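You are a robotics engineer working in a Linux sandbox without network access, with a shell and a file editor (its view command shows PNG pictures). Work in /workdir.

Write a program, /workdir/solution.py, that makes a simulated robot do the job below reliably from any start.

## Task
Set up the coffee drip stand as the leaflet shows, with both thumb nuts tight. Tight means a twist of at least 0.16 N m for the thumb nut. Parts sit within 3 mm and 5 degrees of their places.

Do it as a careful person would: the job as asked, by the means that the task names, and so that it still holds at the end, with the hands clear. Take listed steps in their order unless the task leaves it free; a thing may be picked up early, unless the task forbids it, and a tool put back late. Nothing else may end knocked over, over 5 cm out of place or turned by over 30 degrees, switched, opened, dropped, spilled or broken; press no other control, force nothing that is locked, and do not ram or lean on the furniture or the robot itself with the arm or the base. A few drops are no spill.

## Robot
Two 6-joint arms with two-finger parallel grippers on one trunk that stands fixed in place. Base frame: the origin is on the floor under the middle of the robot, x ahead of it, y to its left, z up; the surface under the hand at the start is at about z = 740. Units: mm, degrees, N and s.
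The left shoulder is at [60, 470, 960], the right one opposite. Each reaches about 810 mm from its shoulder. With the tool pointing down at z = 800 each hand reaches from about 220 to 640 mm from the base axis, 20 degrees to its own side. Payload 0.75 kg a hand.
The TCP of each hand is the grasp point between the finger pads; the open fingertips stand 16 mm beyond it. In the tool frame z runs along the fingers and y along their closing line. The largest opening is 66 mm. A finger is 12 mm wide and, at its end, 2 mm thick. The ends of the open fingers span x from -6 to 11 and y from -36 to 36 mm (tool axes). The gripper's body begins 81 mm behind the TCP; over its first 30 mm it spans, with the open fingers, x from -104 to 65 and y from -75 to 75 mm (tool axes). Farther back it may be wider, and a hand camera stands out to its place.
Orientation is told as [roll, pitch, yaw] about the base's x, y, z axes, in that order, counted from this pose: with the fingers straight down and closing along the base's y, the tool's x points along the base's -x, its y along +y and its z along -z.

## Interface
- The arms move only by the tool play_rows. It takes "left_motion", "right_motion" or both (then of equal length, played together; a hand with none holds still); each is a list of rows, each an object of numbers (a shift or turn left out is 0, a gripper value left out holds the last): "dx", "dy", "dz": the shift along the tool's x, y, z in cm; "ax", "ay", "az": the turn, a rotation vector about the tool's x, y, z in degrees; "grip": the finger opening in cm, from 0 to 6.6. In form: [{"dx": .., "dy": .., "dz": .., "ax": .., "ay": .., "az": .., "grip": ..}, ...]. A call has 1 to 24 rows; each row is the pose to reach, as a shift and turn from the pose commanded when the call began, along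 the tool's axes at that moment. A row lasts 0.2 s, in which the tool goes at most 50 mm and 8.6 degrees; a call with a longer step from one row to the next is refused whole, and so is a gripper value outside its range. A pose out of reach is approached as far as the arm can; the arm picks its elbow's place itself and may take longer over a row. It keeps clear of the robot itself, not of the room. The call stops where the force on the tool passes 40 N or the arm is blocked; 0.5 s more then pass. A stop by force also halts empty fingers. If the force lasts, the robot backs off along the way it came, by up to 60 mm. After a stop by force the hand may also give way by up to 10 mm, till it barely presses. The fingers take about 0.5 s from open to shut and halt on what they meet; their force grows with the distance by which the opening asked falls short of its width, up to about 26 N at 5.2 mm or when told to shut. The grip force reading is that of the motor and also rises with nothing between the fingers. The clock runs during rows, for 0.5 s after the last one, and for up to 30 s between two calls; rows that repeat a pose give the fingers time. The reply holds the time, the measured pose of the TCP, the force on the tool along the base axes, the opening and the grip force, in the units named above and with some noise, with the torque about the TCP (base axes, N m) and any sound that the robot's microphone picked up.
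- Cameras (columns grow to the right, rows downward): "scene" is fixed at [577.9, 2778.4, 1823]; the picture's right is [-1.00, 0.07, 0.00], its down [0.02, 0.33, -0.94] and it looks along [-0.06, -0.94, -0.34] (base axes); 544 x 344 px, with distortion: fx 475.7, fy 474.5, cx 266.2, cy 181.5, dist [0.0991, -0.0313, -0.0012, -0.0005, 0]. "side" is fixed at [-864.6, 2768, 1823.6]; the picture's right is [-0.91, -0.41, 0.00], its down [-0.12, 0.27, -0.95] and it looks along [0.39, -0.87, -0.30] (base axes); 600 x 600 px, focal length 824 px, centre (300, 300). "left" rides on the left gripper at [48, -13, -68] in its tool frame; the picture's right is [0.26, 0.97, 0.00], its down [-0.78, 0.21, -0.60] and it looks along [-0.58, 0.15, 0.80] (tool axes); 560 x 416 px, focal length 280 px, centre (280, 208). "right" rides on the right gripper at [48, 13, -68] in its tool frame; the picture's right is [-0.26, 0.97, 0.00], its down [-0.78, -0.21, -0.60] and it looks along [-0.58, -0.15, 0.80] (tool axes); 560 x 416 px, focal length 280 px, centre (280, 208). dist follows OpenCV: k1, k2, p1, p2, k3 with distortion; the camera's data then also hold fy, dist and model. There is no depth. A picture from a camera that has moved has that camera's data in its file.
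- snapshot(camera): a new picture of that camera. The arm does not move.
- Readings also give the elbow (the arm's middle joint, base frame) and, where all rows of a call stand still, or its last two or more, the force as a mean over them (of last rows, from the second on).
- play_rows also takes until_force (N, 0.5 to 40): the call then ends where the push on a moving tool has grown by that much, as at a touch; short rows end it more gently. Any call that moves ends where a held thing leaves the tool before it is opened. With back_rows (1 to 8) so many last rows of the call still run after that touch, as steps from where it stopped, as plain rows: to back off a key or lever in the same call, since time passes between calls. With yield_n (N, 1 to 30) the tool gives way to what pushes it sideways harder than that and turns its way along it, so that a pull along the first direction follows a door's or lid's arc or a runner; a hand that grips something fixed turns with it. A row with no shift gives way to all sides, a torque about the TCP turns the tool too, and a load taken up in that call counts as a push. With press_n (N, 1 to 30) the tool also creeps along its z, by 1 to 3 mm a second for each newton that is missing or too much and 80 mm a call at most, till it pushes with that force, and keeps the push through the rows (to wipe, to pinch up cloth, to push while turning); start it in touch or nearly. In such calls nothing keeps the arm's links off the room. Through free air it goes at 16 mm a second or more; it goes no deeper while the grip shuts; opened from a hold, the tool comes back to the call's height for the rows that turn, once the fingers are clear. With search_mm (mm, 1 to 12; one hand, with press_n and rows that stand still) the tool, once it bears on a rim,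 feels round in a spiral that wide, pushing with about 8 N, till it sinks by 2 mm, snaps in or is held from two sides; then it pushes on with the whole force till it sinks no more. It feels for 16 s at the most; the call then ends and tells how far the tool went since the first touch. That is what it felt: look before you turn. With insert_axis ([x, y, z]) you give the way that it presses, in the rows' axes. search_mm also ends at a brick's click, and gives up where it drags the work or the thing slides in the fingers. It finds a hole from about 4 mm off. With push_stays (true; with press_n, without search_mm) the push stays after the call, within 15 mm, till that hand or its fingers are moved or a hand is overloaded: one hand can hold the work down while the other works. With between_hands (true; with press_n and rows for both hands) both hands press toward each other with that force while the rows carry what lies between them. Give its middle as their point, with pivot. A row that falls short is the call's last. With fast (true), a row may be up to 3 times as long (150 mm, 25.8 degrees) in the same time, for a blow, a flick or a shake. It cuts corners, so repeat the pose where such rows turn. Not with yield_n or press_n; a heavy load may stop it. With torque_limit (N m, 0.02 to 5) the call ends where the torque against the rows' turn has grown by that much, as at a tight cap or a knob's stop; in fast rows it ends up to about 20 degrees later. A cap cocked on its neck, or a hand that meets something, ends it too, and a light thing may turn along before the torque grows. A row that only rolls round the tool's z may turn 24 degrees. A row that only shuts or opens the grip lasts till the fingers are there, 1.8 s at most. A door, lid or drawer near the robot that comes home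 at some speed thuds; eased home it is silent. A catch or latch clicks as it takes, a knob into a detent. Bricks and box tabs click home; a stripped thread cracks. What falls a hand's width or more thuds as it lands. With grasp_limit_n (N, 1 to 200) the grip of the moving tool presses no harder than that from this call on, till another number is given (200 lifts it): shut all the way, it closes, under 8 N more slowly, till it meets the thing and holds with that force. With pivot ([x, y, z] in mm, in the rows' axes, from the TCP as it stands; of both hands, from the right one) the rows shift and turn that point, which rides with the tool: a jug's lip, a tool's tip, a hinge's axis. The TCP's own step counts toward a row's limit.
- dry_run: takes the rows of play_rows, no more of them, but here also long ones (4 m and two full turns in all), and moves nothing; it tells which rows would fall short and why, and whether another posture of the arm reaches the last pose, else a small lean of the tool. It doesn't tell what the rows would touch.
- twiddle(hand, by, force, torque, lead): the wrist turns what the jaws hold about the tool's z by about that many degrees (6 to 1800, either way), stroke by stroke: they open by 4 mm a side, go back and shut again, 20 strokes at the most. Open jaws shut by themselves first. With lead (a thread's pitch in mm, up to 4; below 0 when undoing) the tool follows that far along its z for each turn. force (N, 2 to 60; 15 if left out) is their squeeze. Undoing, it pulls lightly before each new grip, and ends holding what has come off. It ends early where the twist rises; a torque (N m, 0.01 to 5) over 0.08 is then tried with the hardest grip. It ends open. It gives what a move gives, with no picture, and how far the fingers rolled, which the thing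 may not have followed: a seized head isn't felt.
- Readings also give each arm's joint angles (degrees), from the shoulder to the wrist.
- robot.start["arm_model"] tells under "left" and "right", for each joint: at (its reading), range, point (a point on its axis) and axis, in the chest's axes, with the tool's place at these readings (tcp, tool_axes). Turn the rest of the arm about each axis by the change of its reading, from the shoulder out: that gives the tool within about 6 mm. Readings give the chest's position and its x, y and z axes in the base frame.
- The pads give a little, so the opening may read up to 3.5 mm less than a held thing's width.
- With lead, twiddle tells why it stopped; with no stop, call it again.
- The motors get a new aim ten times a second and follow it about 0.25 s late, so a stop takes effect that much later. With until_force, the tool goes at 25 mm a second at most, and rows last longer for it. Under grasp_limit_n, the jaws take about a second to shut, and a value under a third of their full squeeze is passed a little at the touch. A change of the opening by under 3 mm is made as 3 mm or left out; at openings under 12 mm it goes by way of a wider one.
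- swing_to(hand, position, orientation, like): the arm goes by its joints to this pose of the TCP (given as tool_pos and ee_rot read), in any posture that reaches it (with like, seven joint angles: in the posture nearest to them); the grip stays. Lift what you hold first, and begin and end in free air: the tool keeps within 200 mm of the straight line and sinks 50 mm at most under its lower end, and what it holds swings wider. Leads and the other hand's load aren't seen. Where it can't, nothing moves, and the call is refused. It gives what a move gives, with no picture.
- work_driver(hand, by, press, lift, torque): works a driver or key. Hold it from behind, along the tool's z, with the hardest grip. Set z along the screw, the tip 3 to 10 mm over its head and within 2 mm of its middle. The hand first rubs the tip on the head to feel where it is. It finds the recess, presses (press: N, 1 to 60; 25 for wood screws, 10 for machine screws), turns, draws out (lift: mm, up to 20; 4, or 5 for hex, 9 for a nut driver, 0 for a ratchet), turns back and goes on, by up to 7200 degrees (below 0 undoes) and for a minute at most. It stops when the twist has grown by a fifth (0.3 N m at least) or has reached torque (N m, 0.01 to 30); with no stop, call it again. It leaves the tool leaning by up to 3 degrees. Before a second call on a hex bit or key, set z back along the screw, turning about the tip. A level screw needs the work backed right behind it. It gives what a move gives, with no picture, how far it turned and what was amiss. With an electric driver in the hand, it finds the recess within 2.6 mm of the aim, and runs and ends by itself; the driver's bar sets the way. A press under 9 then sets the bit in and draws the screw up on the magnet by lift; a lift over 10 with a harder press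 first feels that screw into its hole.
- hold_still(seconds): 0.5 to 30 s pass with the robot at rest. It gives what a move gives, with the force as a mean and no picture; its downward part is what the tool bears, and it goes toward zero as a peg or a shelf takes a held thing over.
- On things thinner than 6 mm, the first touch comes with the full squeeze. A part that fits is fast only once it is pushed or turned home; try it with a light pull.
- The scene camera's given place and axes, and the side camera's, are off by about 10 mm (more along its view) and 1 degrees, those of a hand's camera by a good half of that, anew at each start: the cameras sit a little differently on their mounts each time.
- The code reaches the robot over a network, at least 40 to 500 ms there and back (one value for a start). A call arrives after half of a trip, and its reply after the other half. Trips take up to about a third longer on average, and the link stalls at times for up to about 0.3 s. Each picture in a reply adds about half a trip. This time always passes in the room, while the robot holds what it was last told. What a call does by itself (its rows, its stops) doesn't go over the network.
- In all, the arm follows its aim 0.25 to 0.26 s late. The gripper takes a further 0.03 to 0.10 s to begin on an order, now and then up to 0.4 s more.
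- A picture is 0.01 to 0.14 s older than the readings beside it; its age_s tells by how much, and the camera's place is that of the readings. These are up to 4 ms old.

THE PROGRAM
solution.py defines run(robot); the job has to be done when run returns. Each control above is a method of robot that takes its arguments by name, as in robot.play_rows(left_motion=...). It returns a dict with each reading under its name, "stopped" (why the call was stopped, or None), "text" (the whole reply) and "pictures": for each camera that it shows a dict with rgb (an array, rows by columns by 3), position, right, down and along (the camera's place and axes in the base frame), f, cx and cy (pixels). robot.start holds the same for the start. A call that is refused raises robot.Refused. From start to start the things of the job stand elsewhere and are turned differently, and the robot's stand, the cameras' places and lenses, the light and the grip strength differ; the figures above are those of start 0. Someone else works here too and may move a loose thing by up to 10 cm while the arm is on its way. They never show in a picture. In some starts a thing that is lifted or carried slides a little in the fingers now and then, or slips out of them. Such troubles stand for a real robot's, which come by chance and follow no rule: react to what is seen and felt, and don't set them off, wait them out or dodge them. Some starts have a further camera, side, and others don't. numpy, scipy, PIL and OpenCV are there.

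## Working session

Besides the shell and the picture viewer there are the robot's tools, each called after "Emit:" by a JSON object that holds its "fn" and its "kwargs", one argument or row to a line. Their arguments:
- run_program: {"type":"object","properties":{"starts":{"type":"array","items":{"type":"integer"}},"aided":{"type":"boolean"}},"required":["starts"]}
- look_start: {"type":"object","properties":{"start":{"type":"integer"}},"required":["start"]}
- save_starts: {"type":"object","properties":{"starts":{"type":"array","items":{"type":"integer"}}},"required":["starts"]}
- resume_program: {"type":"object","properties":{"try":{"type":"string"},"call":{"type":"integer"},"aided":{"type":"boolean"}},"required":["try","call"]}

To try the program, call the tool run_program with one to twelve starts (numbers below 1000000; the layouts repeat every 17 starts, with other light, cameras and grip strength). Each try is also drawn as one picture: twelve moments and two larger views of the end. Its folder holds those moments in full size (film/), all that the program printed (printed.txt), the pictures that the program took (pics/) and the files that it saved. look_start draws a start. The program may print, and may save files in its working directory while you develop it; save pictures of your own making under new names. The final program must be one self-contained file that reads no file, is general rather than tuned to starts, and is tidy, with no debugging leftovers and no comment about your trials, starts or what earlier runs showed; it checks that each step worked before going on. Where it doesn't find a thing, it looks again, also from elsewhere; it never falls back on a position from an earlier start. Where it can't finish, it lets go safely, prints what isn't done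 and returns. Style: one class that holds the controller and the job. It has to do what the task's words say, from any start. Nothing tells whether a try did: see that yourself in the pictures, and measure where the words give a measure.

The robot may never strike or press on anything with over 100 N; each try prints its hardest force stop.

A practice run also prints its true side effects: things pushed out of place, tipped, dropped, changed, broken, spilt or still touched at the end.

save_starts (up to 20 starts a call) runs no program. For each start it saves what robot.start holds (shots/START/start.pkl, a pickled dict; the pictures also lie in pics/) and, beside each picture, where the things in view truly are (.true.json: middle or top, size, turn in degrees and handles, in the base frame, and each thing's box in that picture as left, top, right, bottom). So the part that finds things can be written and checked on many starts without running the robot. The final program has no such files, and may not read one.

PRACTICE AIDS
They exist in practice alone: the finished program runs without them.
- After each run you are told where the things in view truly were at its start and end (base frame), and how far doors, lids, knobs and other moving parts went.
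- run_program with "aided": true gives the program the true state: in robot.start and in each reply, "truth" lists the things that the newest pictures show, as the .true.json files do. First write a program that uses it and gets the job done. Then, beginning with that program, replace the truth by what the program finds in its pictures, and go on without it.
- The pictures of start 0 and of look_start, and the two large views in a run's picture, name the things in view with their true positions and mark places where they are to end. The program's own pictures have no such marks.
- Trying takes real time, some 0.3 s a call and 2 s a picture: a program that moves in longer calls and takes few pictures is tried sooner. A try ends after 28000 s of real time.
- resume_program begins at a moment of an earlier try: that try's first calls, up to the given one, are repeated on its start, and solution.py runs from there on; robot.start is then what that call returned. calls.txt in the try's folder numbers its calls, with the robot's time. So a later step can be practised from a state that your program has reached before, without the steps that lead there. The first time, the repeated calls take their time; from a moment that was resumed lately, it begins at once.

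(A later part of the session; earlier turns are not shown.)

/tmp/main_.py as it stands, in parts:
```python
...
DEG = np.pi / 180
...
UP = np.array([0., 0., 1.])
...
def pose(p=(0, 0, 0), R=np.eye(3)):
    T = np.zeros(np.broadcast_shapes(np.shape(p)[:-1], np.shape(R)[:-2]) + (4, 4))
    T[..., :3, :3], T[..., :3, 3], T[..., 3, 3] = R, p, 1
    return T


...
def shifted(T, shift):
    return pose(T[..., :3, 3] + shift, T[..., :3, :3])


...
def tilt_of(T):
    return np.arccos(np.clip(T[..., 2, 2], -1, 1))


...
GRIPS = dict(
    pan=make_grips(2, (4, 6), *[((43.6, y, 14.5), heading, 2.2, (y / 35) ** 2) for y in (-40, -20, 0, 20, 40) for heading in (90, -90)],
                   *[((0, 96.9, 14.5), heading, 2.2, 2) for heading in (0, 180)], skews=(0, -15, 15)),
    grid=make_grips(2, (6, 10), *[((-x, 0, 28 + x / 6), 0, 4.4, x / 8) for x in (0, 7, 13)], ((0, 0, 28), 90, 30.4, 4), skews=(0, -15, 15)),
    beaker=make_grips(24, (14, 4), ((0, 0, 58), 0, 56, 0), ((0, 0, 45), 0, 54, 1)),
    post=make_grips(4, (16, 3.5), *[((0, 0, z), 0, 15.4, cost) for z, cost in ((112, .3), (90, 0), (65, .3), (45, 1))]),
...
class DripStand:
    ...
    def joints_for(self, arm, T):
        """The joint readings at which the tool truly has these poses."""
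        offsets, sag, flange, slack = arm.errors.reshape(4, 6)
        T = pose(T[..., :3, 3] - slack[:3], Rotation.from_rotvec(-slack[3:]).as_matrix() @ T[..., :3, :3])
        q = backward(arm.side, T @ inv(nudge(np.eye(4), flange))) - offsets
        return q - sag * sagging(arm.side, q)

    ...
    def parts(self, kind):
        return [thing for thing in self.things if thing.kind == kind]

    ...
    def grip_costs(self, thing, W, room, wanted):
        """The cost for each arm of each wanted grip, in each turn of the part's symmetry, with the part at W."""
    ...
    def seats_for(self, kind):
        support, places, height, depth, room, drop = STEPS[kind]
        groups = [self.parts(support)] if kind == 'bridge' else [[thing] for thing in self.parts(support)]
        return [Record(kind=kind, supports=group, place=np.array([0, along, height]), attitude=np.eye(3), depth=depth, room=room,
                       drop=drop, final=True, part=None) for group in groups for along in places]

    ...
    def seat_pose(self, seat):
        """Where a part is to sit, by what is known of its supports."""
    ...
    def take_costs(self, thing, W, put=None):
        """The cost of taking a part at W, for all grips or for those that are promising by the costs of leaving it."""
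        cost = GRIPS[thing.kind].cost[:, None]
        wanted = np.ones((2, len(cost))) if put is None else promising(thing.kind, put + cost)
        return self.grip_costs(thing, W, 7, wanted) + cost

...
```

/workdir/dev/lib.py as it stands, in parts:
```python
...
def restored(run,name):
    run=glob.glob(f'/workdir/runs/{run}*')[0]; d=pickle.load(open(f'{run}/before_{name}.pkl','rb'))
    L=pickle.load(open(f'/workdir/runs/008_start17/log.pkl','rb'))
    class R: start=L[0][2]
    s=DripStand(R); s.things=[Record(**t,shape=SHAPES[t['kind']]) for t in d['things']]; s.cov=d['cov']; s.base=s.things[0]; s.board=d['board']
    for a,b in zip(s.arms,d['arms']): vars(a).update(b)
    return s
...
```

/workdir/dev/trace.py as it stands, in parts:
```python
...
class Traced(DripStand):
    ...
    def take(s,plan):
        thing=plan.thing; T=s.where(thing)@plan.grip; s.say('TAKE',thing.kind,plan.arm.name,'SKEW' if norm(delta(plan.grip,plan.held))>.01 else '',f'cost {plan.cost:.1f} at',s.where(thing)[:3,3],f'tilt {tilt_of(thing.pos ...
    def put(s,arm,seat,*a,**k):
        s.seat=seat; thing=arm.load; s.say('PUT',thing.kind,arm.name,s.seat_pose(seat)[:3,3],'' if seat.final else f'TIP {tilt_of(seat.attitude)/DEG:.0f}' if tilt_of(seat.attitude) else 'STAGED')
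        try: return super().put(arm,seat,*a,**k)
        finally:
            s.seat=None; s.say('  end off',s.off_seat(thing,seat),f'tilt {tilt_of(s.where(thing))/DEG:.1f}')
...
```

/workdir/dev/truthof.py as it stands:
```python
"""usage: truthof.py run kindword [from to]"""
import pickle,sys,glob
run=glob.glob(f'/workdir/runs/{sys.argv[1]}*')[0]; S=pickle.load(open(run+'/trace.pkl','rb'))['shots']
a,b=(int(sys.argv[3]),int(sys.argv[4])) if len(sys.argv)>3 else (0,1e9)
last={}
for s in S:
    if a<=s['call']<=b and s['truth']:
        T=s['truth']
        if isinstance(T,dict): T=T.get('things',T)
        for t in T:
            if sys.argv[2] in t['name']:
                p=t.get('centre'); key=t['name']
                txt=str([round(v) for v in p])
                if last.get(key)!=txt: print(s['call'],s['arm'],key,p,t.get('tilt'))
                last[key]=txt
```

Emit:
{"fn": "run_program", "kwargs": {
  "starts": [119,121,122,123,125,127,130,132,135,140,142,159],
  "aided": true
}}

```text
start 119: the program ran to its end; ended at 1824 s after 842 calls; force stops 0; side effects: none; picture: runs/024_start119/film.png
truly, at the start (base frame, mm): drip pan middle [574.0, 412.0, 757.0], turned 91.0 degrees; drip grid middle [538.0, -275.0, 766.0], turned -90.0 degrees; stand bridge middle [326.0, 74.0, 762.0], turned -96.0 degrees; coffee brush middle [320.0, -360.0, 787.0], turned -90.0 degrees; coffee beaker middle [422.0, 230.0, 785.0], turned -90.0 degrees; filter cup middle [418.0, -177.0, 777.0], turned 87.0 degrees; press disc middle [417.0, -398.0, 767.0], turned -103.0 degrees; filter lid middle [320.0, -220.0, 761.0], turned 55.0 degrees; stand post middle [380.0, 415.0, 825.0], turned -90.0 degrees; coffee beaker middle [536.0, 224.0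, 785.0], turned 86.0 degrees; filter cup middle [430.0, -283.0, 777.0], turned -90.0 degrees; press disc middle [293.0, -428.0, 764.0], turned -179.0 degrees; filter lid middle [316.0, 340.0, 761.0], turned -166.0 degrees; stand post middle [445.0, 415.0, 825.0], turned -90.0 degrees; thumb nut middle [309.0, 427.0, 755.0], turned -130.0 degrees; thumb nut middle [436.0, 374.0, 755.0], turned 176.0 degrees
truly, at the end (base frame, mm): drip pan middle [460.0, 16.0, 775.0], turned -90.0 degrees; drip grid middle [460.0, 15.0, 788.0], turned -90.0 degrees; stand bridge middle [460.0, 15.0, 902.0], turned -90.0 degrees; coffee brush middle [459.0, 15.0, 917.0], turned -120.0 degrees; coffee beaker middle [460.0, -37.0, 821.0], turned 174.0 degrees; filter cup middle [460.0, 68.0, 921.0], turned -5.0 degrees; press disc middle [460.0, 68.0, 930.0], turned 0.0 degrees; filter lid middle [461.0, -36.0, 957.0], turned -20.0 degrees; stand post middle [460.0, 145.0, 843.0], turned -2.0 degrees; coffee beaker middle [460.0, 67.0, 821.0], turned 174.0 degrees; filter cup middle [460.0, -36.0, 921.0], turned -1.0 degrees; press disc middle [461.0, -36.0, 930.0], turned 0.0 degrees; filter lid middle [460.0, 68.0, 957.0], turned 118.0 degrees; stand post middle [460.0, -115.0, 843.0], turned -93.0 degrees; thumb nut middle [460.0, 144.0, 915.0], turned -140.0 degrees; thumb nut middle [460.0, -115.0, 915.0], turned -92.0 degrees
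842 calls 1824s; 137:the beaker is not where it was

start 121: the program ran to its end; ended at 2142 s after 1018 calls; force stops 0; side effects: none; picture: runs/024_start121/film.png
truly, at the start (base frame, mm): drip pan middle [632.0, 255.0, 757.0], turned -90.0 degrees; drip grid middle [638.0, -325.0, 766.0], turned -90.0 degrees; stand bridge middle [418.0, -35.0, 762.0], turned -90.0 degrees; coffee brush middle [420.0, -410.0, 787.0], turned -90.0 degrees; coffee beaker middle [514.0, 199.0, 785.0], turned -100.0 degrees; filter cup middle [607.0, -484.0, 773.0], turned -171.0 degrees; press disc middle [534.0, -249.0, 767.0], turned 13.0 degrees; filter lid middle [482.0, -441.0, 761.0], turned -74.0 degrees; stand post middle [480.0, 365.0, 825.0], turned -90.0 degrees; coffee beaker middle [382.0, 343.0, 785.0], turned 87.0 degrees; filter cup middle [482.0, -349.0, 777.0], turned 154.0 degrees; press disc middle [363.0, -316.0, 766.0], turned -91.0 degrees; filter lid middle [376.0, 248.0, 761.0], turned -81.0 degrees; stand post middle [545.0, 365.0, 825.0], turned -90.0 degrees; thumb nut middle [419.0, 158.0, 755.0], turned -135.0 degrees; thumb nut middle [360.0, 163.0, 749.0], turned 126.0 degrees
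truly, at the end (base frame, mm): drip pan middle [560.0, -34.0, 775.0], turned -90.0 degrees; drip grid middle [560.0, -33.0, 788.0], turned -90.0 degrees; stand bridge middle [559.0, -34.0, 902.0], turned -90.0 degrees; coffee brush middle [559.0, -34.0, 917.0], turned -90.0 degrees; coffee beaker middle [561.0, -86.0, 821.0], turned 170.0 degrees; filter cup middle [560.0, 18.0, 921.0], turned -81.0 degrees; filter lid middle [559.0, -86.0, 957.0], turned -117.0 degrees; stand post middle [559.0, 95.0, 843.0], turned -2.0 degrees; coffee beaker middle [559.0, 19.0, 821.0], turned -3.0 degrees; filter cup middle [560.0, -86.0, 921.0], turned 125.0 degrees; press disc middle [560.0, -86.0, 930.0], turned 166.0 degrees; filter lid middle [559.0, 18.0, 957.0], turned -156.0 degrees; stand post middle [560.0, -164.0, 843.0], turned 178.0 degrees; thumb nut middle [560.0, -164.0, 915.0], turned 11.0 degrees; thumb nut middle [559.0, 95.0, 915.0], turned -157.0 degrees
1018 calls 2142s; 390:the nut is not where it was; 407:the grip on the nut is blocked; 410:there is no free way for the left arm; 413:the left arm was stopped: out of reach; 416:the left arm was stopped: out of reach; 419:the left arm was stopped: out of reach; 426:the grip on the nut is blocked; 432:the grip on the nut is blocked

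start 122: the program ran to its end; ended at 1928 s after 866 calls; force stops 0; side effects: none; picture: runs/024_start122/film.png
truly, at the start (base frame, mm): drip pan middle [532.0, 305.0, 757.0], turned -90.0 degrees; drip grid middle [538.0, -275.0, 766.0], turned -90.0 degrees; stand bridge middle [318.0, 15.0, 762.0], turned -90.0 degrees; coffee brush middle [320.0, -360.0, 787.0], turned -90.0 degrees; coffee beaker middle [422.0, 230.0, 785.0], turned -90.0 degrees; filter cup middle [430.0, -195.0, 777.0], turned -90.0 degrees; press disc middle [340.0, -190.0, 767.0], turned -90.0 degrees; filter lid middle [288.0, -271.0, 761.0], turned -55.0 degrees; stand post middle [380.0, 415.0, 825.0], turned -90.0 degrees; coffee beaker middle [422.0, 320.0, 785.0], turned -90.0 degrees; filter cup middle [430.0, -283.0, 777.0], turned -90.0 degrees; press disc middle [383.0, -404.0, 767.0], turned -161.0 degrees; filter lid middle [299.0, 422.0, 761.0], turned -107.0 degrees; stand post middle [445.0, 415.0, 825.0], turned -90.0 degrees; thumb nut middle [282.0, 283.0, 755.0], turned 145.0 degrees; thumb nut middle [305.0, 226.0, 755.0], turned 39.0 degrees
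truly, at the end (base frame, mm): drip pan middle [461.0, 15.0, 775.0], turned -90.0 degrees; drip grid middle [461.0, 15.0, 788.0], turned -90.0 degrees; stand bridge middle [460.0, 15.0, 902.0], turned -90.0 degrees; coffee brush middle [461.0, 15.0, 917.0], turned -135.0 degrees; coffee beaker middle [462.0, -36.0, 821.0], turned -61.0 degrees; filter cup middle [460.0, 67.0, 921.0], turned -31.0 degrees; press disc middle [461.0, 66.0, 930.0], turned -149.0 degrees; filter lid middle [461.0, -37.0, 957.0], turned 125.0 degrees; stand post middle [460.0, 145.0, 843.0], turned -3.0 degrees; coffee beaker middle [461.0, 66.0, 821.0], turned -150.0 degrees; filter cup middle [461.0, -37.0, 921.0], turned 1.0 degrees; press disc middle [461.0, -36.0, 930.0], turned 154.0 degrees; filter lid middle [461.0, 67.0, 957.0], turned -16.0 degrees; stand post middle [460.0, -115.0, 843.0], turned 88.0 degrees; thumb nut middle [461.0, 145.0, 915.0], turned 146.0 degrees; thumb nut middle [460.0, -115.0, 915.0], turned 0.0 degrees
866 calls 1928s

start 123: the program ran to its end; ended at 1904 s after 1015 calls; force stops 0; side effects: none; picture: runs/024_start123/film.png
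truly, at the start (base frame, mm): drip pan middle [582.0, 205.0, 757.0], turned -90.0 degrees; drip grid middle [588.0, -375.0, 766.0], turned -90.0 degrees; stand bridge middle [368.0, -85.0, 762.0], turned -90.0 degrees; coffee beaker middle [472.0, 130.0, 785.0], turned -90.0 degrees; filter cup middle [480.0, -295.0, 777.0], turned -90.0 degrees; press disc middle [336.0, -286.0, 767.0], turned -158.0 degrees; filter lid middle [366.0, -371.0, 761.0], turned -180.0 degrees; stand post middle [430.0, 315.0, 825.0], turned -90.0 degrees; coffee beaker middle [494.0, 242.0, 785.0], turned -179.0 degrees; filter cup middle [452.0, -464.0, 777.0], turned 102.0 degrees; press disc middle [546.0, -524.0, 765.0], turned -114.0 degrees; filter lid middle [378.0, 250.0, 761.0], turned -90.0 degrees; stand post middle [495.0, 315.0, 825.0], turned -90.0 degrees; thumb nut middle [308.0, 303.0, 754.0], turned -89.0 degrees; thumb nut middle [582.0, 356.0, 749.0], turned -85.0 degrees; prep board middle [480.0, -85.0, 755.0], turned -90.0 degrees
truly, at the end (base frame, mm): drip pan middle [511.0, -84.0, 775.0], turned -90.0 degrees; drip grid middle [511.0, -84.0, 788.0], turned -90.0 degrees; stand bridge middle [510.0, -85.0, 902.0], turned -90.0 degrees; coffee brush middle [510.0, -85.0, 917.0], turned -120.0 degrees; coffee beaker middle [511.0, -136.0, 821.0], turned -60.0 degrees; filter cup middle [510.0, -32.0, 921.0], turned -140.0 degrees; press disc middle [510.0, -138.0, 930.0], turned 112.0 degrees; filter lid middle [511.0, -137.0, 957.0], turned 105.0 degrees; stand post middle [510.0, 45.0, 843.0], turned -92.0 degrees; coffee beaker middle [511.0, -33.0, 821.0], turned 90.0 degrees; filter cup middle [511.0, -137.0, 921.0], turned -169.0 degrees; press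 disc middle [509.0, -32.0, 930.0], turned -1.0 degrees; filter lid middle [510.0, -32.0, 957.0], turned -166.0 degrees; stand post middle [511.0, -214.0, 843.0], turned -2.0 degrees; thumb nut middle [511.0, -214.0, 915.0], turned -138.0 degrees; thumb nut middle [511.0, 45.0, 915.0], turned 9.0 degrees
1015 calls 1904s; 376:the nut is not where it was

start 125: the program ran to its end; ended at 2598 s after 1295 calls; force stops 0; side effects: none; picture: runs/024_start125/film.png
truly, at the start (base frame, mm): drip pan middle [682.0, 255.0, 757.0], turned -90.0 degrees; drip grid middle [746.0, -361.0, 762.0], turned -125.0 degrees; stand bridge middle [468.0, -35.0, 762.0], turned -90.0 degrees; coffee brush middle [470.0, -410.0, 787.0], turned -90.0 degrees; coffee beaker middle [574.0, 195.0, 785.0], turned 91.0 degrees; filter cup middle [580.0, -245.0, 777.0], turned -90.0 degrees; press disc middle [451.0, -235.0, 767.0], turned -102.0 degrees; filter lid middle [490.0, -325.0, 761.0], turned -90.0 degrees; stand post middle [530.0, 365.0, 825.0], turned -90.0 degrees; coffee beaker middle [443.0, 394.0, 785.0], turned 123.0 degrees; filter cup middle [580.0, -333.0, 777.0], turned -90.0 degrees; press disc middle [463.0, -478.0, 764.0], turned -134.0 degrees; filter lid middle [456.0, 260.0, 761.0], turned -80.0 degrees; stand post middle [595.0, 365.0, 825.0], turned -90.0 degrees; thumb nut middle [501.0, 152.0, 755.0], turned -49.0 degrees; thumb nut middle [414.0, 148.0, 753.0], turned -87.0 degrees
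truly, at the end (base frame, mm): drip pan middle [610.0, -34.0, 775.0], turned -90.0 degrees; drip grid middle [610.0, -34.0, 788.0], turned -90.0 degrees; stand bridge middle [611.0, -34.0, 902.0], turned -90.0 degrees; coffee brush middle [612.0, -35.0, 917.0], turned 5.0 degrees; coffee beaker middle [610.0, 19.0, 821.0], turned 15.0 degrees; filter cup middle [610.0, -87.0, 921.0], turned -136.0 degrees; filter lid middle [610.0, -87.0, 957.0], turned -15.0 degrees; stand post middle [610.0, -165.0, 843.0], turned 177.0 degrees; coffee beaker middle [611.0, -86.0, 821.0], turned -15.0 degrees; filter cup middle [611.0, 18.0, 921.0], turned -152.0 degrees; press disc middle [611.0, -87.0, 930.0], turned 62.0 degrees; filter lid middle [612.0, 18.0, 957.0], turned -169.0 degrees; stand post middle [610.0, 95.0, 843.0], turned -2.0 degrees; thumb nut middle [610.0, -165.0, 915.0], turned -90.0 degrees; thumb nut middle [610.0, 95.0, 915.0], turned -96.0 degrees
1295 calls 2598s; 212:the grid sits askew; 855:the fingers are held up at the nut

start 127: the program ran to its end; ended at 1851 s after 947 calls; force stops 0; side effects: none; picture: runs/024_start127/film.png
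truly, at the start (base frame, mm): drip pan middle [605.0, 306.0, 757.0], turned 60.0 degrees; drip grid middle [588.0, -325.0, 766.0], turned -90.0 degrees; stand bridge middle [352.0, -15.0, 762.0], turned -100.0 degrees; coffee brush middle [370.0, -410.0, 787.0], turned -90.0 degrees; coffee beaker middle [471.0, 204.0, 785.0], turned 92.0 degrees; filter cup middle [480.0, -245.0, 777.0], turned -90.0 degrees; press disc middle [361.0, -244.0, 767.0], turned -92.0 degrees; filter lid middle [352.0, -351.0, 761.0], turned -12.0 degrees; stand post middle [430.0, 365.0, 825.0], turned -90.0 degrees; coffee beaker middle [362.0, 415.0, 782.0], turned 1.0 degrees; filter cup middle [497.0, -335.0, 777.0], turned 4.0 degrees; press disc middle [433.0, -412.0, 767.0], turned -29.0 degrees; filter lid middle [348.0, 295.0, 761.0], turned -15.0 degrees; stand post middle [495.0, 365.0, 825.0], turned -90.0 degrees; thumb nut middle [311.0, 217.0, 749.0], turned 105.0 degrees; thumb nut middle [404.0, 215.0, 755.0], turned 147.0 degrees
truly, at the end (base frame, mm): drip pan middle [511.0, -34.0, 775.0], turned 89.0 degrees; drip grid middle [512.0, -34.0, 788.0], turned -91.0 degrees; stand bridge middle [511.0, -33.0, 902.0], turned -90.0 degrees; coffee brush middle [511.0, -33.0, 917.0], turned 60.0 degrees; coffee beaker middle [511.0, -86.0, 821.0], turned 30.0 degrees; filter cup middle [511.0, 18.0, 921.0], turned -3.0 degrees; press disc middle [510.0, 17.0, 930.0], turned -16.0 degrees; filter lid middle [511.0, -86.0, 957.0], turned 107.0 degrees; stand post middle [512.0, 96.0, 843.0], turned -3.0 degrees; coffee beaker middle [512.0, 19.0, 821.0], turned 33.0 degrees; filter cup middle [511.0, -86.0, 921.0], turned 96.0 degrees; press disc middle [511.0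, -85.0, 930.0], turned 46.0 degrees; filter lid middle [511.0, 18.0, 957.0], turned -120.0 degrees; stand post middle [509.0, -164.0, 843.0], turned 88.0 degrees; thumb nut middle [509.0, -164.0, 915.0], turned 174.0 degrees; thumb nut middle [512.0, 96.0, 915.0], turned -158.0 degrees
947 calls 1851s; 631:the left arm was stopped: stopped in row 10 (l

start 130: the program ran to its end; ended at 1980 s after 949 calls; force stops 0; side effects: none; picture: runs/024_start130/film.png
truly, at the start (base frame, mm): drip pan middle [638.0, 197.0, 757.0], turned 72.0 degrees; drip grid middle [647.0, -491.0, 762.0], turned 176.0 degrees; stand bridge middle [368.0, -135.0, 762.0], turned -90.0 degrees; coffee brush middle [370.0, -510.0, 787.0], turned -90.0 degrees; coffee beaker middle [460.0, 164.0, 785.0], turned -17.0 degrees; filter cup middle [480.0, -345.0, 777.0], turned -90.0 degrees; press disc middle [485.0, -420.0, 767.0], turned 53.0 degrees; filter lid middle [390.0, -425.0, 761.0], turned -90.0 degrees; stand post middle [430.0, 265.0, 825.0], turned -90.0 degrees; coffee beaker middle [328.0, 183.0, 785.0], turned -13.0 degrees; filter cup middle [573.0, -396.0, 777.0], turned 97.0 degrees; press disc middle [313.0, -344.0, 766.0], turned -100.0 degrees; filter lid middle [354.0, 275.0, 761.0], turned -62.0 degrees; stand post middle [495.0, 265.0, 825.0], turned -90.0 degrees; thumb nut middle [361.0, 112.0, 755.0], turned -133.0 degrees; thumb nut middle [605.0, -87.0, 755.0], turned 173.0 degrees
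truly, at the end (base frame, mm): drip pan middle [510.0, -134.0, 775.0], turned 90.0 degrees; drip grid middle [510.0, -135.0, 788.0], turned -90.0 degrees; stand bridge middle [510.0, -135.0, 902.0], turned -90.0 degrees; coffee brush middle [511.0, -135.0, 917.0], turned -106.0 degrees; coffee beaker middle [510.0, -82.0, 821.0], turned -75.0 degrees; filter cup middle [509.0, -187.0, 921.0], turned 119.0 degrees; filter lid middle [510.0, -187.0, 957.0], turned 104.0 degrees; stand post middle [510.0, -265.0, 843.0], turned 178.0 degrees; coffee beaker middle [510.0, -186.0, 821.0], turned 0.0 degrees; filter cup middle [510.0, -83.0, 921.0], turned -175.0 degrees; press disc middle [510.0, -83.0, 930.0], turned 125.0 degrees; filter lid middle [511.0, -83.0, 957.0], turned -153.0 degrees; stand post middle [510.0, -5.0, 843.0], turned -92.0 degrees; thumb nut middle [510.0, -5.0, 915.0], turned 92.0 degrees; thumb nut middle [510.0, -265.0, 915.0], turned -9.0 degrees; sugar pot middle [505.0, 617.0, 766.0], turned -125.0 degrees
949 calls 1980s; 392:the nut is not where it was

start 132: the program ran to its end; ended at 1982 s after 906 calls; force stops 0; side effects: none; picture: runs/024_start132/film.png
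truly, at the start (base frame, mm): drip pan middle [626.0, 350.0, 757.0], turned -170.0 degrees; drip grid middle [588.0, -325.0, 766.0], turned -90.0 degrees; stand bridge middle [368.0, -35.0, 762.0], turned -90.0 degrees; coffee brush middle [370.0, -410.0, 787.0], turned -90.0 degrees; coffee beaker middle [455.0, 215.0, 785.0], turned -84.0 degrees; filter cup middle [480.0, -245.0, 777.0], turned -90.0 degrees; press disc middle [380.0, -251.0, 767.0], turned 1.0 degrees; filter lid middle [390.0, -325.0, 761.0], turned -90.0 degrees; stand post middle [430.0, 365.0, 825.0], turned -90.0 degrees; coffee beaker middle [352.0, 413.0, 782.0], turned 82.0 degrees; filter cup middle [485.0, -319.0, 777.0], turned 5.0 degrees; press disc middle [440.0, -472.0, 766.0], turned -63.0 degrees; filter lid middle [378.0, 300.0, 761.0], turned -90.0 degrees; stand post middle [495.0, 365.0, 825.0], turned -90.0 degrees; thumb nut middle [445.0, 294.0, 755.0], turned -35.0 degrees; thumb nut middle [357.0, 155.0, 755.0], turned -27.0 degrees
truly, at the end (base frame, mm): drip pan middle [510.0, -35.0, 775.0], turned 90.0 degrees; drip grid middle [510.0, -34.0, 788.0], turned -90.0 degrees; stand bridge middle [510.0, -34.0, 902.0], turned -90.0 degrees; coffee brush middle [509.0, -34.0, 917.0], turned 61.0 degrees; coffee beaker middle [511.0, -86.0, 821.0], turned 167.0 degrees; filter cup middle [510.0, 17.0, 921.0], turned 3.0 degrees; press disc middle [509.0, -88.0, 930.0], turned 79.0 degrees; filter lid middle [509.0, -87.0, 957.0], turned 1.0 degrees; stand post middle [510.0, 95.0, 843.0], turned -2.0 degrees; coffee beaker middle [510.0, 18.0, 821.0], turned -98.0 degrees; filter cup middle [509.0, -87.0, 921.0], turned 116.0 degrees; press disc middle [509.0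, 17.0, 930.0], turned 57.0 degrees; filter lid middle [510.0, 18.0, 957.0], turned -59.0 degrees; stand post middle [510.0, -165.0, 843.0], turned -2.0 degrees; thumb nut middle [510.0, 95.0, 915.0], turned -81.0 degrees; thumb nut middle [510.0, -165.0, 915.0], turned 91.0 degrees
906 calls 1982s

start 135: the program ran to its end; ended at 2087 s after 1070 calls; force stops 0; side effects: none; picture: runs/024_start135/film.png
truly, at the start (base frame, mm): drip pan middle [683.0, 362.0, 757.0], turned -77.0 degrees; drip grid middle [686.0, -359.0, 762.0], turned -90.0 degrees; stand bridge middle [418.0, 15.0, 762.0], turned -90.0 degrees; coffee brush middle [420.0, -360.0, 787.0], turned -90.0 degrees; coffee beaker middle [522.0, 230.0, 785.0], turned -90.0 degrees; filter cup middle [618.0, -182.0, 777.0], turned -15.0 degrees; press disc middle [509.0, -180.0, 767.0], turned -108.0 degrees; filter lid middle [504.0, -421.0, 760.0], turned 148.0 degrees; stand post middle [480.0, 415.0, 825.0], turned -90.0 degrees; coffee beaker middle [556.0, 346.0, 785.0], turned 59.0 degrees; filter cup middle [545.0, -270.0, 777.0], turned 99.0 degrees; press disc middle [595.0, -413.0, 767.0], turned -155.0 degrees; filter lid middle [421.0, 305.0, 761.0], turned -102.0 degrees; stand post middle [545.0, 415.0, 825.0], turned -90.0 degrees; thumb nut middle [430.0, 213.0, 755.0], turned -90.0 degrees; thumb nut middle [363.0, 374.0, 751.0], turned -64.0 degrees
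truly, at the end (base frame, mm): drip pan middle [561.0, 14.0, 775.0], turned -90.0 degrees; drip grid middle [561.0, 15.0, 788.0], turned -90.0 degrees; stand bridge middle [560.0, 15.0, 902.0], turned -90.0 degrees; coffee brush middle [561.0, 16.0, 917.0], turned 45.0 degrees; coffee beaker middle [562.0, -38.0, 821.0], turned -134.0 degrees; filter cup middle [560.0, -37.0, 921.0], turned -45.0 degrees; press disc middle [560.0, -36.0, 930.0], turned -138.0 degrees; filter lid middle [560.0, -37.0, 957.0], turned -110.0 degrees; stand post middle [560.0, 145.0, 843.0], turned -2.0 degrees; coffee beaker middle [562.0, 66.0, 821.0], turned -58.0 degrees; filter cup middle [560.0, 68.0, 921.0], turned 41.0 degrees; press disc middle [560.0, 68.0, 930.0], turned 54.0 degrees; filter lid middle [560.0, 68.0, 957.0], turned -160.0 degrees; stand post middle [561.0, -115.0, 843.0], turned -91.0 degrees; thumb nut middle [560.0, 145.0, 915.0], turned -176.0 degrees; thumb nut middle [561.0, -115.0, 915.0], turned 27.0 degrees
1070 calls 2087s; 233:the beaker sits askew

start 140: the program ran to its end; ended at 2052 s after 1012 calls; force stops 0; side effects: none; picture: runs/024_start140/film.png
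truly, at the start (base frame, mm): drip pan middle [582.0, 205.0, 757.0], turned -90.0 degrees; drip grid middle [588.0, -375.0, 766.0], turned -90.0 degrees; stand bridge middle [368.0, -85.0, 762.0], turned -90.0 degrees; coffee brush middle [370.0, -460.0, 787.0], turned -90.0 degrees; coffee beaker middle [472.0, 130.0, 785.0], turned -90.0 degrees; filter cup middle [480.0, -295.0, 777.0], turned -90.0 degrees; press disc middle [336.0, -286.0, 767.0], turned -158.0 degrees; filter lid middle [366.0, -371.0, 761.0], turned 180.0 degrees; stand post middle [430.0, 315.0, 825.0], turned -90.0 degrees; coffee beaker middle [494.0, 242.0, 785.0], turned -179.0 degrees; filter cup middle [452.0, -464.0, 777.0], turned 102.0 degrees; press disc middle [546.0, -524.0, 765.0], turned -114.0 degrees; filter lid middle [378.0, 250.0, 761.0], turned -90.0 degrees; stand post middle [495.0, 315.0, 825.0], turned -90.0 degrees; thumb nut middle [308.0, 303.0, 754.0], turned -89.0 degrees; thumb nut middle [582.0, 356.0, 749.0], turned -85.0 degrees
truly, at the end (base frame, mm): drip pan middle [510.0, -85.0, 775.0], turned -90.0 degrees; drip grid middle [511.0, -85.0, 788.0], turned -90.0 degrees; stand bridge middle [510.0, -84.0, 902.0], turned -90.0 degrees; coffee brush middle [510.0, -84.0, 917.0], turned -120.0 degrees; coffee beaker middle [511.0, -33.0, 821.0], turned -22.0 degrees; filter cup middle [509.0, -33.0, 921.0], turned -138.0 degrees; press disc middle [511.0, -136.0, 930.0], turned 126.0 degrees; filter lid middle [510.0, -136.0, 957.0], turned 105.0 degrees; stand post middle [510.0, 45.0, 843.0], turned 0.0 degrees; coffee beaker middle [511.0, -136.0, 821.0], turned -30.0 degrees; filter cup middle [510.0, -136.0, 921.0], turned -167.0 degrees; filter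 lid middle [509.0, -33.0, 957.0], turned -165.0 degrees; stand post middle [510.0, -215.0, 843.0], turned -3.0 degrees; thumb nut middle [510.0, -215.0, 915.0], turned 30.0 degrees; thumb nut middle [510.0, 45.0, 915.0], turned 2.0 degrees
1012 calls 2052s; 180:the beaker is not where it was; 359:the fingers are held up at the post

start 142: the program ran to its end; ended at 1679 s after 767 calls; force stops 6, the hardest at 40 N; side effects: none; picture: runs/024_start142/film.png
truly, at the start (base frame, mm): drip pan middle [682.0, 255.0, 757.0], turned -90.0 degrees; drip grid middle [746.0, -361.0, 762.0], turned -125.0 degrees; stand bridge middle [468.0, -35.0, 762.0], turned -90.0 degrees; coffee brush middle [470.0, -410.0, 787.0], turned -90.0 degrees; coffee beaker middle [574.0, 195.0, 785.0], turned 91.0 degrees; filter cup middle [580.0, -245.0, 777.0], turned -90.0 degrees; press disc middle [451.0, -235.0, 767.0], turned -102.0 degrees; filter lid middle [490.0, -325.0, 761.0], turned -90.0 degrees; stand post middle [530.0, 365.0, 825.0], turned -90.0 degrees; coffee beaker middle [443.0, 394.0, 785.0], turned 123.0 degrees; filter cup middle [580.0, -333.0, 777.0], turned -90.0 degrees; press disc middle [463.0, -478.0, 764.0], turned -134.0 degrees; filter lid middle [456.0, 260.0, 761.0], turned -80.0 degrees; stand post middle [595.0, 365.0, 825.0], turned -90.0 degrees; thumb nut middle [501.0, 152.0, 755.0], turned -49.0 degrees; thumb nut middle [414.0, 148.0, 753.0], turned -87.0 degrees
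truly, at the end (base frame, mm): drip pan middle [566.0, -22.0, 775.0], turned -92.0 degrees; drip grid middle [567.0, -22.0, 788.0], turned -92.0 degrees; stand bridge middle [468.0, 21.0, 873.0], turned -140.0 degrees; coffee brush middle [470.0, -410.0, 787.0], turned -90.0 degrees; coffee beaker middle [569.0, 31.0, 821.0], turned 140.0 degrees; filter cup middle [580.0, -245.0, 777.0], turned -90.0 degrees; press disc middle [515.0, -242.0, 767.0], turned -78.0 degrees; filter lid middle [490.0, -325.0, 761.0], turned -90.0 degrees; stand post middle [561.0, -153.0, 843.0], turned 178.0 degrees; coffee beaker middle [752.0, -111.0, 771.0], turned 39.0 degrees; filter cup middle [580.0, -333.0, 777.0], turned -90.0 degrees; press disc middle [463.0, -479.0, 764.0], turned -134.0 degrees; filter lid middle [456.0, 260.0, 761.0], turned -80.0 degrees; stand post middle [567.0, 104.0, 844.0], turned -2.0 degrees; thumb nut middle [501.0, 152.0, 755.0], turned -49.0 degrees; thumb nut middle [413.0, 148.0, 752.0], turned -80.0 degrees
Not done: bridge, nut, cup, disc, lid, brush. The reason: the fingers are held up at the beaker.
767 calls 1678s; FAILED bridge; 465:the bridge cannot be seated as it is held; 471:the right arm was stopped: stopped in row 7 (r; 476:the right arm was stopped: stopped in row 5 (r; 481:the right arm was stopped: stopped in row 5 (r; 486:the right arm was stopped: stopped in row 6 (r; 491:the right arm was stopped: stopped in row 4 (r; 496:the right arm was stopped: stopped in row 5 (r

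start 159: the program ran to its end; ended at 2773 s after 1266 calls; force stops 0; side effects: none; picture: runs/024_start159/film.png
truly, at the start (base frame, mm): drip pan middle [682.0, 255.0, 757.0], turned -90.0 degrees; drip grid middle [747.0, -361.0, 762.0], turned -125.0 degrees; stand bridge middle [468.0, -35.0, 762.0], turned -90.0 degrees; coffee brush middle [470.0, -410.0, 787.0], turned -90.0 degrees; coffee beaker middle [574.0, 195.0, 785.0], turned 91.0 degrees; filter cup middle [580.0, -245.0, 777.0], turned -90.0 degrees; press disc middle [451.0, -235.0, 767.0], turned -102.0 degrees; filter lid middle [490.0, -325.0, 761.0], turned -90.0 degrees; stand post middle [530.0, 365.0, 825.0], turned -90.0 degrees; coffee beaker middle [443.0, 394.0, 785.0], turned 123.0 degrees; filter cup middle [580.0, -333.0, 777.0], turned -90.0 degrees; press disc middle [463.0, -478.0, 764.0], turned -134.0 degrees; filter lid middle [456.0, 260.0, 761.0], turned -80.0 degrees; stand post middle [595.0, 365.0, 825.0], turned -90.0 degrees; thumb nut middle [501.0, 152.0, 755.0], turned -49.0 degrees; thumb nut middle [413.0, 148.0, 753.0], turned -87.0 degrees
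truly, at the end (base frame, mm): drip pan middle [610.0, -34.0, 775.0], turned -90.0 degrees; drip grid middle [611.0, -33.0, 788.0], turned -90.0 degrees; stand bridge middle [611.0, -35.0, 902.0], turned -90.0 degrees; coffee brush middle [611.0, -35.0, 917.0], turned 7.0 degrees; coffee beaker middle [611.0, 18.0, 821.0], turned 137.0 degrees; filter cup middle [610.0, -87.0, 921.0], turned -136.0 degrees; press disc middle [610.0, 17.0, 930.0], turned 17.0 degrees; filter lid middle [611.0, -87.0, 957.0], turned -15.0 degrees; stand post middle [611.0, -165.0, 843.0], turned -92.0 degrees; coffee beaker middle [610.0, -87.0, 821.0], turned 69.0 degrees; filter cup middle [611.0, 17.0, 921.0], turned -149.0 degrees; filter lid middle [610.0, 17.0, 957.0], turned -169.0 degrees; stand post middle [611.0, 96.0, 843.0], turned -1.0 degrees; thumb nut middle [611.0, -165.0, 915.0], turned -146.0 degrees; thumb nut middle [611.0, 96.0, 915.0], turned -102.0 degrees
1266 calls 2772s; 228:the fingers are held up at the beaker; 316:the beaker sits askew
```

```bash
cd /workdir; awk '/STATE bridge/,0' runs/024_start142/log.txt | cut -c1-210 | head -120; python3 dev/truthof.py 024_start142 bridge 400 800 | head -30
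```

```text
 421   796 STATE bridge
 421   796 cpu 102 wall 1275
 421   796   plan cpu 4.4
 421   796 TAKE disc right  cost 18.3 at [ 449.7 -233.4  747.9] tilt 0 grip [ 0.4  0.2 31. ] rel 0 lean 0 heading -60
 425   811   look r base:0.69 ?disc:0.78 
 426   813   settle 1 [-0.1 -0.9  0.5]
 428   814   look r ?disc:0.86 
 429   816   settle 1 [ 0.6 -0.2 -0. ]
 430   817   grip 0 -> 12.5 f32.6 moved [0.4 0.2 0. ]
 431   819 PUT disc right [ 513.7 -241.   748. ] STAGED
 433   821   look r base:0.76 *disc:0.82 | hand disc [-0.3  0.6 -0.   0.3 -0.3 -0.1] | off [-61.8   8.4  50.6] tilt 1.1 sd 0.62
 435   825   settle 1 [ 0.7 -0.1  0.5]
 437   826   look r base:0.33 *disc:0.81 | hand disc [-0.2  0.6  0.   0.3 -0.1 -0.1] | off [ 0.9  0.1 15.6] tilt 0.2 sd 0.61
 438   828   settle 1 [ 0.5 -0.7 -0.2]
 439   829   rub 0 [ 0.4 -0.2  2.4 -0.  -0.  -0.2] F [4.1, 2.4, 6.2] | off [ 0.4 -0.3 -0.1] tilt 0.0 sd 0.61
 440   830   grip 20 -> 20.5 f0.0 moved [0.2 0.1 0.1]
 441   832   end off [ 0.6 -0.1 -0. ] tilt 0.0
 441   832   plan cpu 1.8
 441   832 TAKE bridge right  cost 14.3 at [465.6 -33.3 755.4] tilt 0 grip [  0.  -78.9   6.6] rel 45 lean 45 heading 90
 445   843   look r base:0.65 ?brid:0.69 
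 446   845   settle 1 [ 0.7 -0.4  0.4]
 448   846   look r base:0.67 ?brid:0.75 
 450   850   settle 2 [-0.2 -0.  -1.1]
 451   852   grip 0 -> 57.5 f32.8 moved [0.6 0.8 1.2]
 452   854 PUT bridge right [609.2 -31.9 895.8] 
 454   855   look r base:0.35 post:0.75 *brid:0.44 | hand bridge [-1.  -0.4 -0.9  0.3 -0.2 -0.5] | off [-142.7   -0.9 -106.2] tilt 0.6 sd 0.93
 459   867   settle 4 [ -2.5  -2.  -11.6]
 461   868   look r *brid:0.42 | hand bridge [-2.6 -0.7 -2.   0.5 -1.3 -0.5] | off [-3.2 -2.3 25.8] tilt 1.7 sd 1.05
 461   868   vantage 1.05->0.65 cpu 1.0 [ 522.1   16.9 1003.2]
 464   876   look l post:0.61 post:0.46 *brid:0.77 | hand bridge [-2.6 -1.  -2.1  0.7 -1.4 -0.5] | off [-2.8 -1.9 24.7] tilt 1.7 sd 0.65
 464   876   vantage 0.65->0.56 cpu 1.0 [612.5 199.2 989.8]
 465   878   end off [-9.6 -4.5 18.7] tilt 6.3
 465   878 SETBACK RuntimeError('the bridge cannot be seated as it is held')
 466   879   grip 66 -> 66.0 f0.0 moved [ 0. -0. -0.]
 466   879 PUT bridge right [467.3 -32.6 755.9] STAGED
 468   880   look r *brid:0.39 | hand bridge [-2.6 -1.  -2.1  0.7 -1.4 -0.5] | off [132.2  -4.7 158.8] tilt 6.3 sd 6.47
 470   888   STOP stopped in row 7 (right hand): the force on the tool passed its limit at 40 N (the readings are from after the stop); the commanded pose is now the measured one | t: 888.2 left_tool_pos: [302.
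 471   889   end off [ 99.4 -13.  165.8] tilt 12.9
 471   889 SETBACK RuntimeError('the right arm was stopped: stopped in row 7 (right hand): the force on the tool passed its limit at 40 N (the readings are from after the stop); the commanded pose is now the me
 472   890   grip 66 -> 66.0 f0.1 moved [-0.  -0.1 -0. ]
 472   890 PUT bridge right [467.3 -32.6 755.9] STAGED
 474   891   look r *brid:0.27 | hand bridge [-2.6 -1.  -2.1  0.7 -1.4 -0.5] | off [ 99.4 -13.  166. ] tilt 12.9 sd 7.44
 475   894   STOP stopped in row 5 (right hand): the force on the tool passed its limit at 40 N (the readings are from after the stop); the commanded pose is now the measured one | t: 893.5 left_tool_pos: [302.
 476   894   end off [ 92.2 -14.  168.5] tilt 14.2
 476   894 SETBACK RuntimeError('the right arm was stopped: stopped in row 5 (right hand): the force on the tool passed its limit at 40 N (the readings are from after the stop); the commanded pose is now the me
 477   895   grip 66 -> 66.0 f0.0 moved [0. 0. 0.]
 477   895 PUT bridge right [467.3 -32.6 755.9] STAGED
 479   896   look r *brid:0.30 | hand bridge [-2.6 -1.  -2.1  0.7 -1.4 -0.5] | off [ 92.2 -14.1 169.6] tilt 14.2 sd 8.20
 480   899   STOP stopped in row 5 (right hand): the force on the tool passed its limit at 40 N (the readings are from after the stop); the commanded pose is now the measured one | t: 899.0 left_tool_pos: [302.
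 481   900   end off [ 75.8 -18.8 155.5] tilt 16.7
 481   900 SETBACK RuntimeError('the right arm was stopped: stopped in row 5 (right hand): the force on the tool passed its limit at 40 N (the readings are from after the stop); the commanded pose is now the me
 482   901   grip 66 -> 66.0 f0.1 moved [0. 0. 0.]
 482   901 PUT bridge right [467.3 -32.6 755.9] STAGED
 484   902   look r *brid:0.37 | hand bridge [-2.6 -1.  -2.1  0.7 -1.4 -0.5] | off [ 76.1 -18.6 156.7] tilt 16.6 sd 8.94
 485   905   STOP stopped in row 6 (right hand): the force on the tool passed its limit at 40 N (the readings are from after the stop); the commanded pose is now the measured one | t: 904.7 left_tool_pos: [302.
 486   906   end off [ 67.  -20.6 167. ] tilt 19.9
 486   906 SETBACK RuntimeError('the right arm was stopped: stopped in row 6 (right hand): the force on the tool passed its limit at 40 N (the readings are from after the stop); the commanded pose is now the me
 487   906   grip 66 -> 66.0 f0.1 moved [0. 0. 0.]
 487   906 PUT bridge right [467.3 -32.6 755.9] STAGED
 489   908   look r *brid:0.34 | hand bridge [-2.6 -1.  -2.1  0.7 -1.4 -0.5] | off [ 67.  -20.5 167.7] tilt 19.9 sd 9.64
 490   910   STOP stopped in row 4 (right hand): the force on the tool passed its limit at 40 N (the readings are from after the stop); the commanded pose is now the measured one | t: 909.8 left_tool_pos: [302.
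 491   911   end off [ 59.1 -22.1 158.9] tilt 21.3
 491   911 SETBACK RuntimeError('the right arm was stopped: stopped in row 4 (right hand): the force on the tool passed its limit at 40 N (the readings are from after the stop); the commanded pose is now the me
 492   912   grip 66 -> 66.0 f0.1 moved [0. 0. 0.]
 492   912 PUT bridge right [467.3 -32.6 755.9] STAGED
 494   913   look r *brid:0.32 | hand bridge [-2.6 -1.  -2.1  0.7 -1.4 -0.5] | off [ 59.3 -21.9 160.1] tilt 21.4 sd 10.27
 495   915   STOP stopped in row 5 (right hand): the force on the tool passed its limit at 40 N (the readings are from after the stop); the commanded pose is now the measured one | t: 914.9 left_tool_pos: [302.
 496   916   end off [ 46.  -23.3 159.7] tilt 23.8
 496   916 SETBACK RuntimeError('the right arm was stopped: stopped in row 5 (right hand): the force on the tool passed its limit at 40 N (the readings are from after the stop); the commanded pose is now the me
 497   917   grip 66 -> 66.0 f0.2 moved [0. 0. 0.]
 497   917 PUT bridge right [467.3 -32.6 755.9] STAGED
 499   918   look r *brid:0.13 | hand bridge [-2.6 -1.  -2.1  0.7 -1.4 -0.5] | off [ 46.3 -23.4 160.5] tilt 23.7 sd 10.89
 502   927   settle 2 [-1.6 -0.6  0.4]
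 502   927   end off [-1.5 -0.6 15. ] tilt 0.6
 502   927 SETBACK RuntimeError('the bridge slipped')
 503   928   grip 66 -> 66.0 f0.1 moved [ 0.  -0.  -0.1]
 503   928   FORGET bridge [465.7 -33.1 770.9] misfits 0
 504   930   grip 54 -> 57.7 f15.8 moved [-3.2  5.8  1.3]
 507   936   look r base:0.26 
 510   944   look r base:0.14 
 514   961   look l base:0.12 
 518   982   look r base:0.10 
 522  1001   look l base:0.06 
 526  1019   look r base:0.07 
 530  1035   look l base:0.00 
 534  1050   look r base:0.00 
 538  1060   look l base:0.08 
 542  1067   look r base:0.00 
 546  1075   look l base:0.00 
 550  1084   look r  
 554  1093   look l  
 558  1101   look r  
 558  1101   SOUGHT bridge missing 1->1 cpu 63
 560  1103   look r  
 562  1104   look l  
 562  1104   vantage 2.39->0.44 cpu 1.9 [535.6 -95.8 915.9]
 565  1112   FOLLOWED beaker 0.05 [-30.    9.9  -0.6  -0.1  -0.6 -10.7]
 565  1112   look r base:0.10 ?beak:0.75 
 566  1117   vantage 2.19->0.44 cpu 2.3 [494.1 -68.1 860.3]
 570  1127   look l base:0.03 ?beak:0.59 
 572  1134   vantage 2.14->0.43 cpu 2.1 [526.6 -44.9 893.7]
 575  1143   look r base:0.14 ?beak:0.56 
 575  1143 SETBACK RuntimeError('the beaker sits askew')
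 576  1144   grip 66 -> 66.0 f0.0 moved [0. 0. 0.]
 577  1145   grip 66 -> 66.0 f0.2 moved [0. 0. 0.]
 579  1146   look l  
 581  1148   look r base:0.10 ?beak:0.22 
 582  1154   vantage 3.50->0.54 cpu 2.0 [530.2  24.6 895.9]
 585  1161   look l base:0.09 ?beak:0.09 
 586  1167   vantage 3.66->0.43 cpu 1.8 [569.4 -18.6 881.7]
 589  1175   look r base:0.17 ?beak:0.06 
 590  1181   vantage 3.81->0.44 cpu 2.4 [545.1  36.3 904.3]
 593  1189   look l base:0.00 ?beak:0.07 
 593  1189   FORGET beaker [597.1  20.  783.4] misfits 4
 593  1189 SETBACK RuntimeError('the beaker is not in its seat')
 594  1191   grip 66 -> 66.0 f0.1 moved [-0.   0.1 -0. ]
 595  1192   grip 66 -> 66.0 f0.1 moved [0. 0. 0.]
 598  1196   look l base:0.06 
 601  1200   look l base:0.06 
 604  1209   look l base:0.33 
400 right stand bridge [468.0, -35.0, 762.0] 0
454 right stand bridge [469.0, -34.0, 796.0] 1
461 right stand bridge [609.0, -36.0, 927.0] 1
464 left stand bridge [609.0, -36.0, 926.0] 2
468 right stand bridge [602.0, -39.0, 916.0] 8
474 right stand bridge [573.0, -46.0, 924.0] 11
479 right stand bridge [567.0, -46.0, 926.0] 12
484 right stand bridge [553.0, -50.0, 919.0] 11
489 right stand bridge [545.0, -52.0, 927.0] 14
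494 right stand bridge [540.0, -53.0, 923.0] 13
499 right stand bridge [530.0, -53.0, 924.0] 13
507 right stand bridge [477.0, 11.0, 872.0] 15
565 right stand bridge [476.0, 12.0, 872.0] 15
570 left stand bridge [477.0, 11.0, 867.0] 20
575 right stand bridge [468.0, 21.0, 873.0] 17
585 left stand bridge [503.0, -9.0, 865.0] 19
589 right stand bridge [481.0, 7.0, 872.0] 15
593 left stand bridge [531.0, -20.0, 868.0] 16
598 left stand bridge [525.0, -18.0, 873.0] 14
645 right stand bridge [523.0, -17.0, 868.0] 17
651 right stand bridge [535.0, -21.0, 862.0] 23
656 right stand bridge [523.0, -17.0, 875.0] 16
692 left stand bridge [519.0, -16.0, 874.0] 16
751 right stand bridge [514.0, -13.0, 870.0] 18
757 right stand bridge [533.0, -20.0, 862.0] 23
```

```bash
cd /workdir; export OMP_NUM_THREADS=1 OPENBLAS_NUM_THREADS=1; for r in 024_start125 024_start159 023_start108 021_start91 020_start74; do echo $r; awk '/STATE bridge/,/STATE nut/' runs/$r/log.txt | grep -E "TAKE|settle . \[.* -?[0-9][0-9]\.|end off|SETB" | cut -c1-170; done; cat > dev/t17.py <<'E'
exec(open('/workdir/dev/lib.py').read())
j=restored(sys.argv[1],'bridge'); t=j.parts('bridge')[0]; seat=j.seats_for('bridge')[0]
if len(sys.argv)>2: j.things=[x for x in j.things if x.placed or x is t]
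G=GRIPS['bridge']; take=j.take_costs(t,t.pose); W=j.seat_pose(seat); put=j.grip_costs(t,W,3.5,np.ones((2,len(G.cost))))
print([ (a.errors[:6]/DEG) for a in j.arms])
rows=[]
for a in (0,1):
  for g in range(len(G.cost)):
    for s in (0,1):
      for s2 in (0,1):
        if np.isfinite(put[a,g,s2]):
            T=W@G.spins[s2]@G.pose[g]; q=j.joints_for(j.arms[a],shifted(T,40*UP))/DEG
            rows.append((take[a,g,s]+put[a,g,s2],take[a,g,s],put[a,g,s2],G.cost[g],a,s,s2,G.width[g],(T@[0,0,10,1])[:3]-W[:3,3],180-tilt_of(T)/DEG,q))
rows.sort(key=lambda r:min(r[0],99)+r[2]*1e-3)
for r in rows[:24]: print(*[np.round(x,1) for x in r])
E
python3 dev/t17.py 024_start142 clear
```

```text
024_start125
 482   966 TAKE disc right  cost 18.1 at [ 450.2 -233.1  747.8] tilt 0 grip [ 0.4  0.2 31. ] rel 0 lean 0 heading -60
 505  1010   end off [-0.1  1.1 -0. ] tilt 0.0
 505  1010 TAKE bridge right  cost 14.2 at [466.1 -33.  755.4] tilt 0 grip [  0.  -78.9   6.6] rel 45 lean 45 heading 90
 538  1070   end off [ 0.  -0.8  0.2] tilt 0.2
024_start159
 480  1023 TAKE disc right  cost 17.9 at [ 449.7 -233.3  747.9] tilt 0 grip [ 0.4  0.2 31. ] rel 0 lean 0 heading -60
 504  1076   end off [1.5 0.5 0. ] tilt 0.0
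 504  1076 TAKE bridge right  cost 13.8 at [465.7 -32.8 755.5] tilt 0 grip [  0.  -78.9   6.6] rel 45 lean 45 heading 90
 546  1169   end off [-0.9  0.3  0.3] tilt 0.1
023_start108
 446   809 TAKE disc right  cost 17.6 at [ 449.7 -233.6  747.8] tilt 0 grip [ 0.4  0.2 31. ] rel 0 lean 0 heading -60
 467   848   end off [ 1.2  1.2 -0. ] tilt 0.0
 467   848 TAKE bridge right  cost 13.6 at [465.8 -33.1 755.5] tilt 0 grip [  0.  -78.9   6.6] rel 45 lean 45 heading 90
 485   883   settle 4 [ -4.4  -1.4 -11.3]
 491   894   end off [-9.3 -2.6 24.1] tilt 4.9
 491   894 SETBACK RuntimeError('the bridge cannot be seated as it is held')
 503   916   end off [-0.3  0.8  0. ] tilt 0.0
 503   916 TAKE bridge right  cost 13.1 at [466.  -31.8 755.9] tilt 0 grip [  0.  -76.1   3.8] rel 45 lean 45 heading 90
 533   961   end off [-0.7 -0.1  0.3] tilt 0.1
021_start91
 538   986 TAKE disc right  cost 17.7 at [ 449.6 -233.8  747.8] tilt 0 grip [ 0.4  0.2 31. ] rel 0 lean 0 heading -60
 554  1013   end off [-4.  18.2 40.9] tilt 0.5
 554  1013 SETBACK RuntimeError('practice drop of the disc')
 568  1032 TAKE disc right  cost 17.1 at [ 457.2 -249.6  747.9] tilt 0 grip [ 0.4  0.4 31. ] rel 0 lean 0 heading -45
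 588  1064   end off [1.2 0.8 0.1] tilt 0.0
 588  1064 TAKE bridge right  cost 13.1 at [466.  -33.3 755.4] tilt 0 grip [  0.  -91.1   3.8] rel 45 lean 45 heading 90
 601  1086 SETBACK RuntimeError('the right arm was stopped: stopped in row 1 (right hand): the force on the tool passed its limit at 40 N (the readings are from after the
 604  1090 TAKE bridge right  cost 15.0 at [465.9 -33.5 755.5] tilt 0 grip [  0.  -91.1   3.8] rel 45 lean 45 heading 90
 640  1143   end off [0.1 1.  0.4] tilt 0.0
020_start74Traceback (most recent call last):
  File "/workdir/dev/t17.py", line 2, in <module>
    j=restored(sys.argv[1],'bridge'); t=j.parts('bridge')[0]; seat=j.seats_for('bridge')[0]
  File "<string>", line 63, in restored
  File "/tmp/main_.py", line 906, in __init__
    self.mishaps = RuntimeError, ValueError, IndexError, robot.Refused
                                                         ^^^^^^^^^^^^^
AttributeError: type object 'R' has no attribute 'Refused'
```

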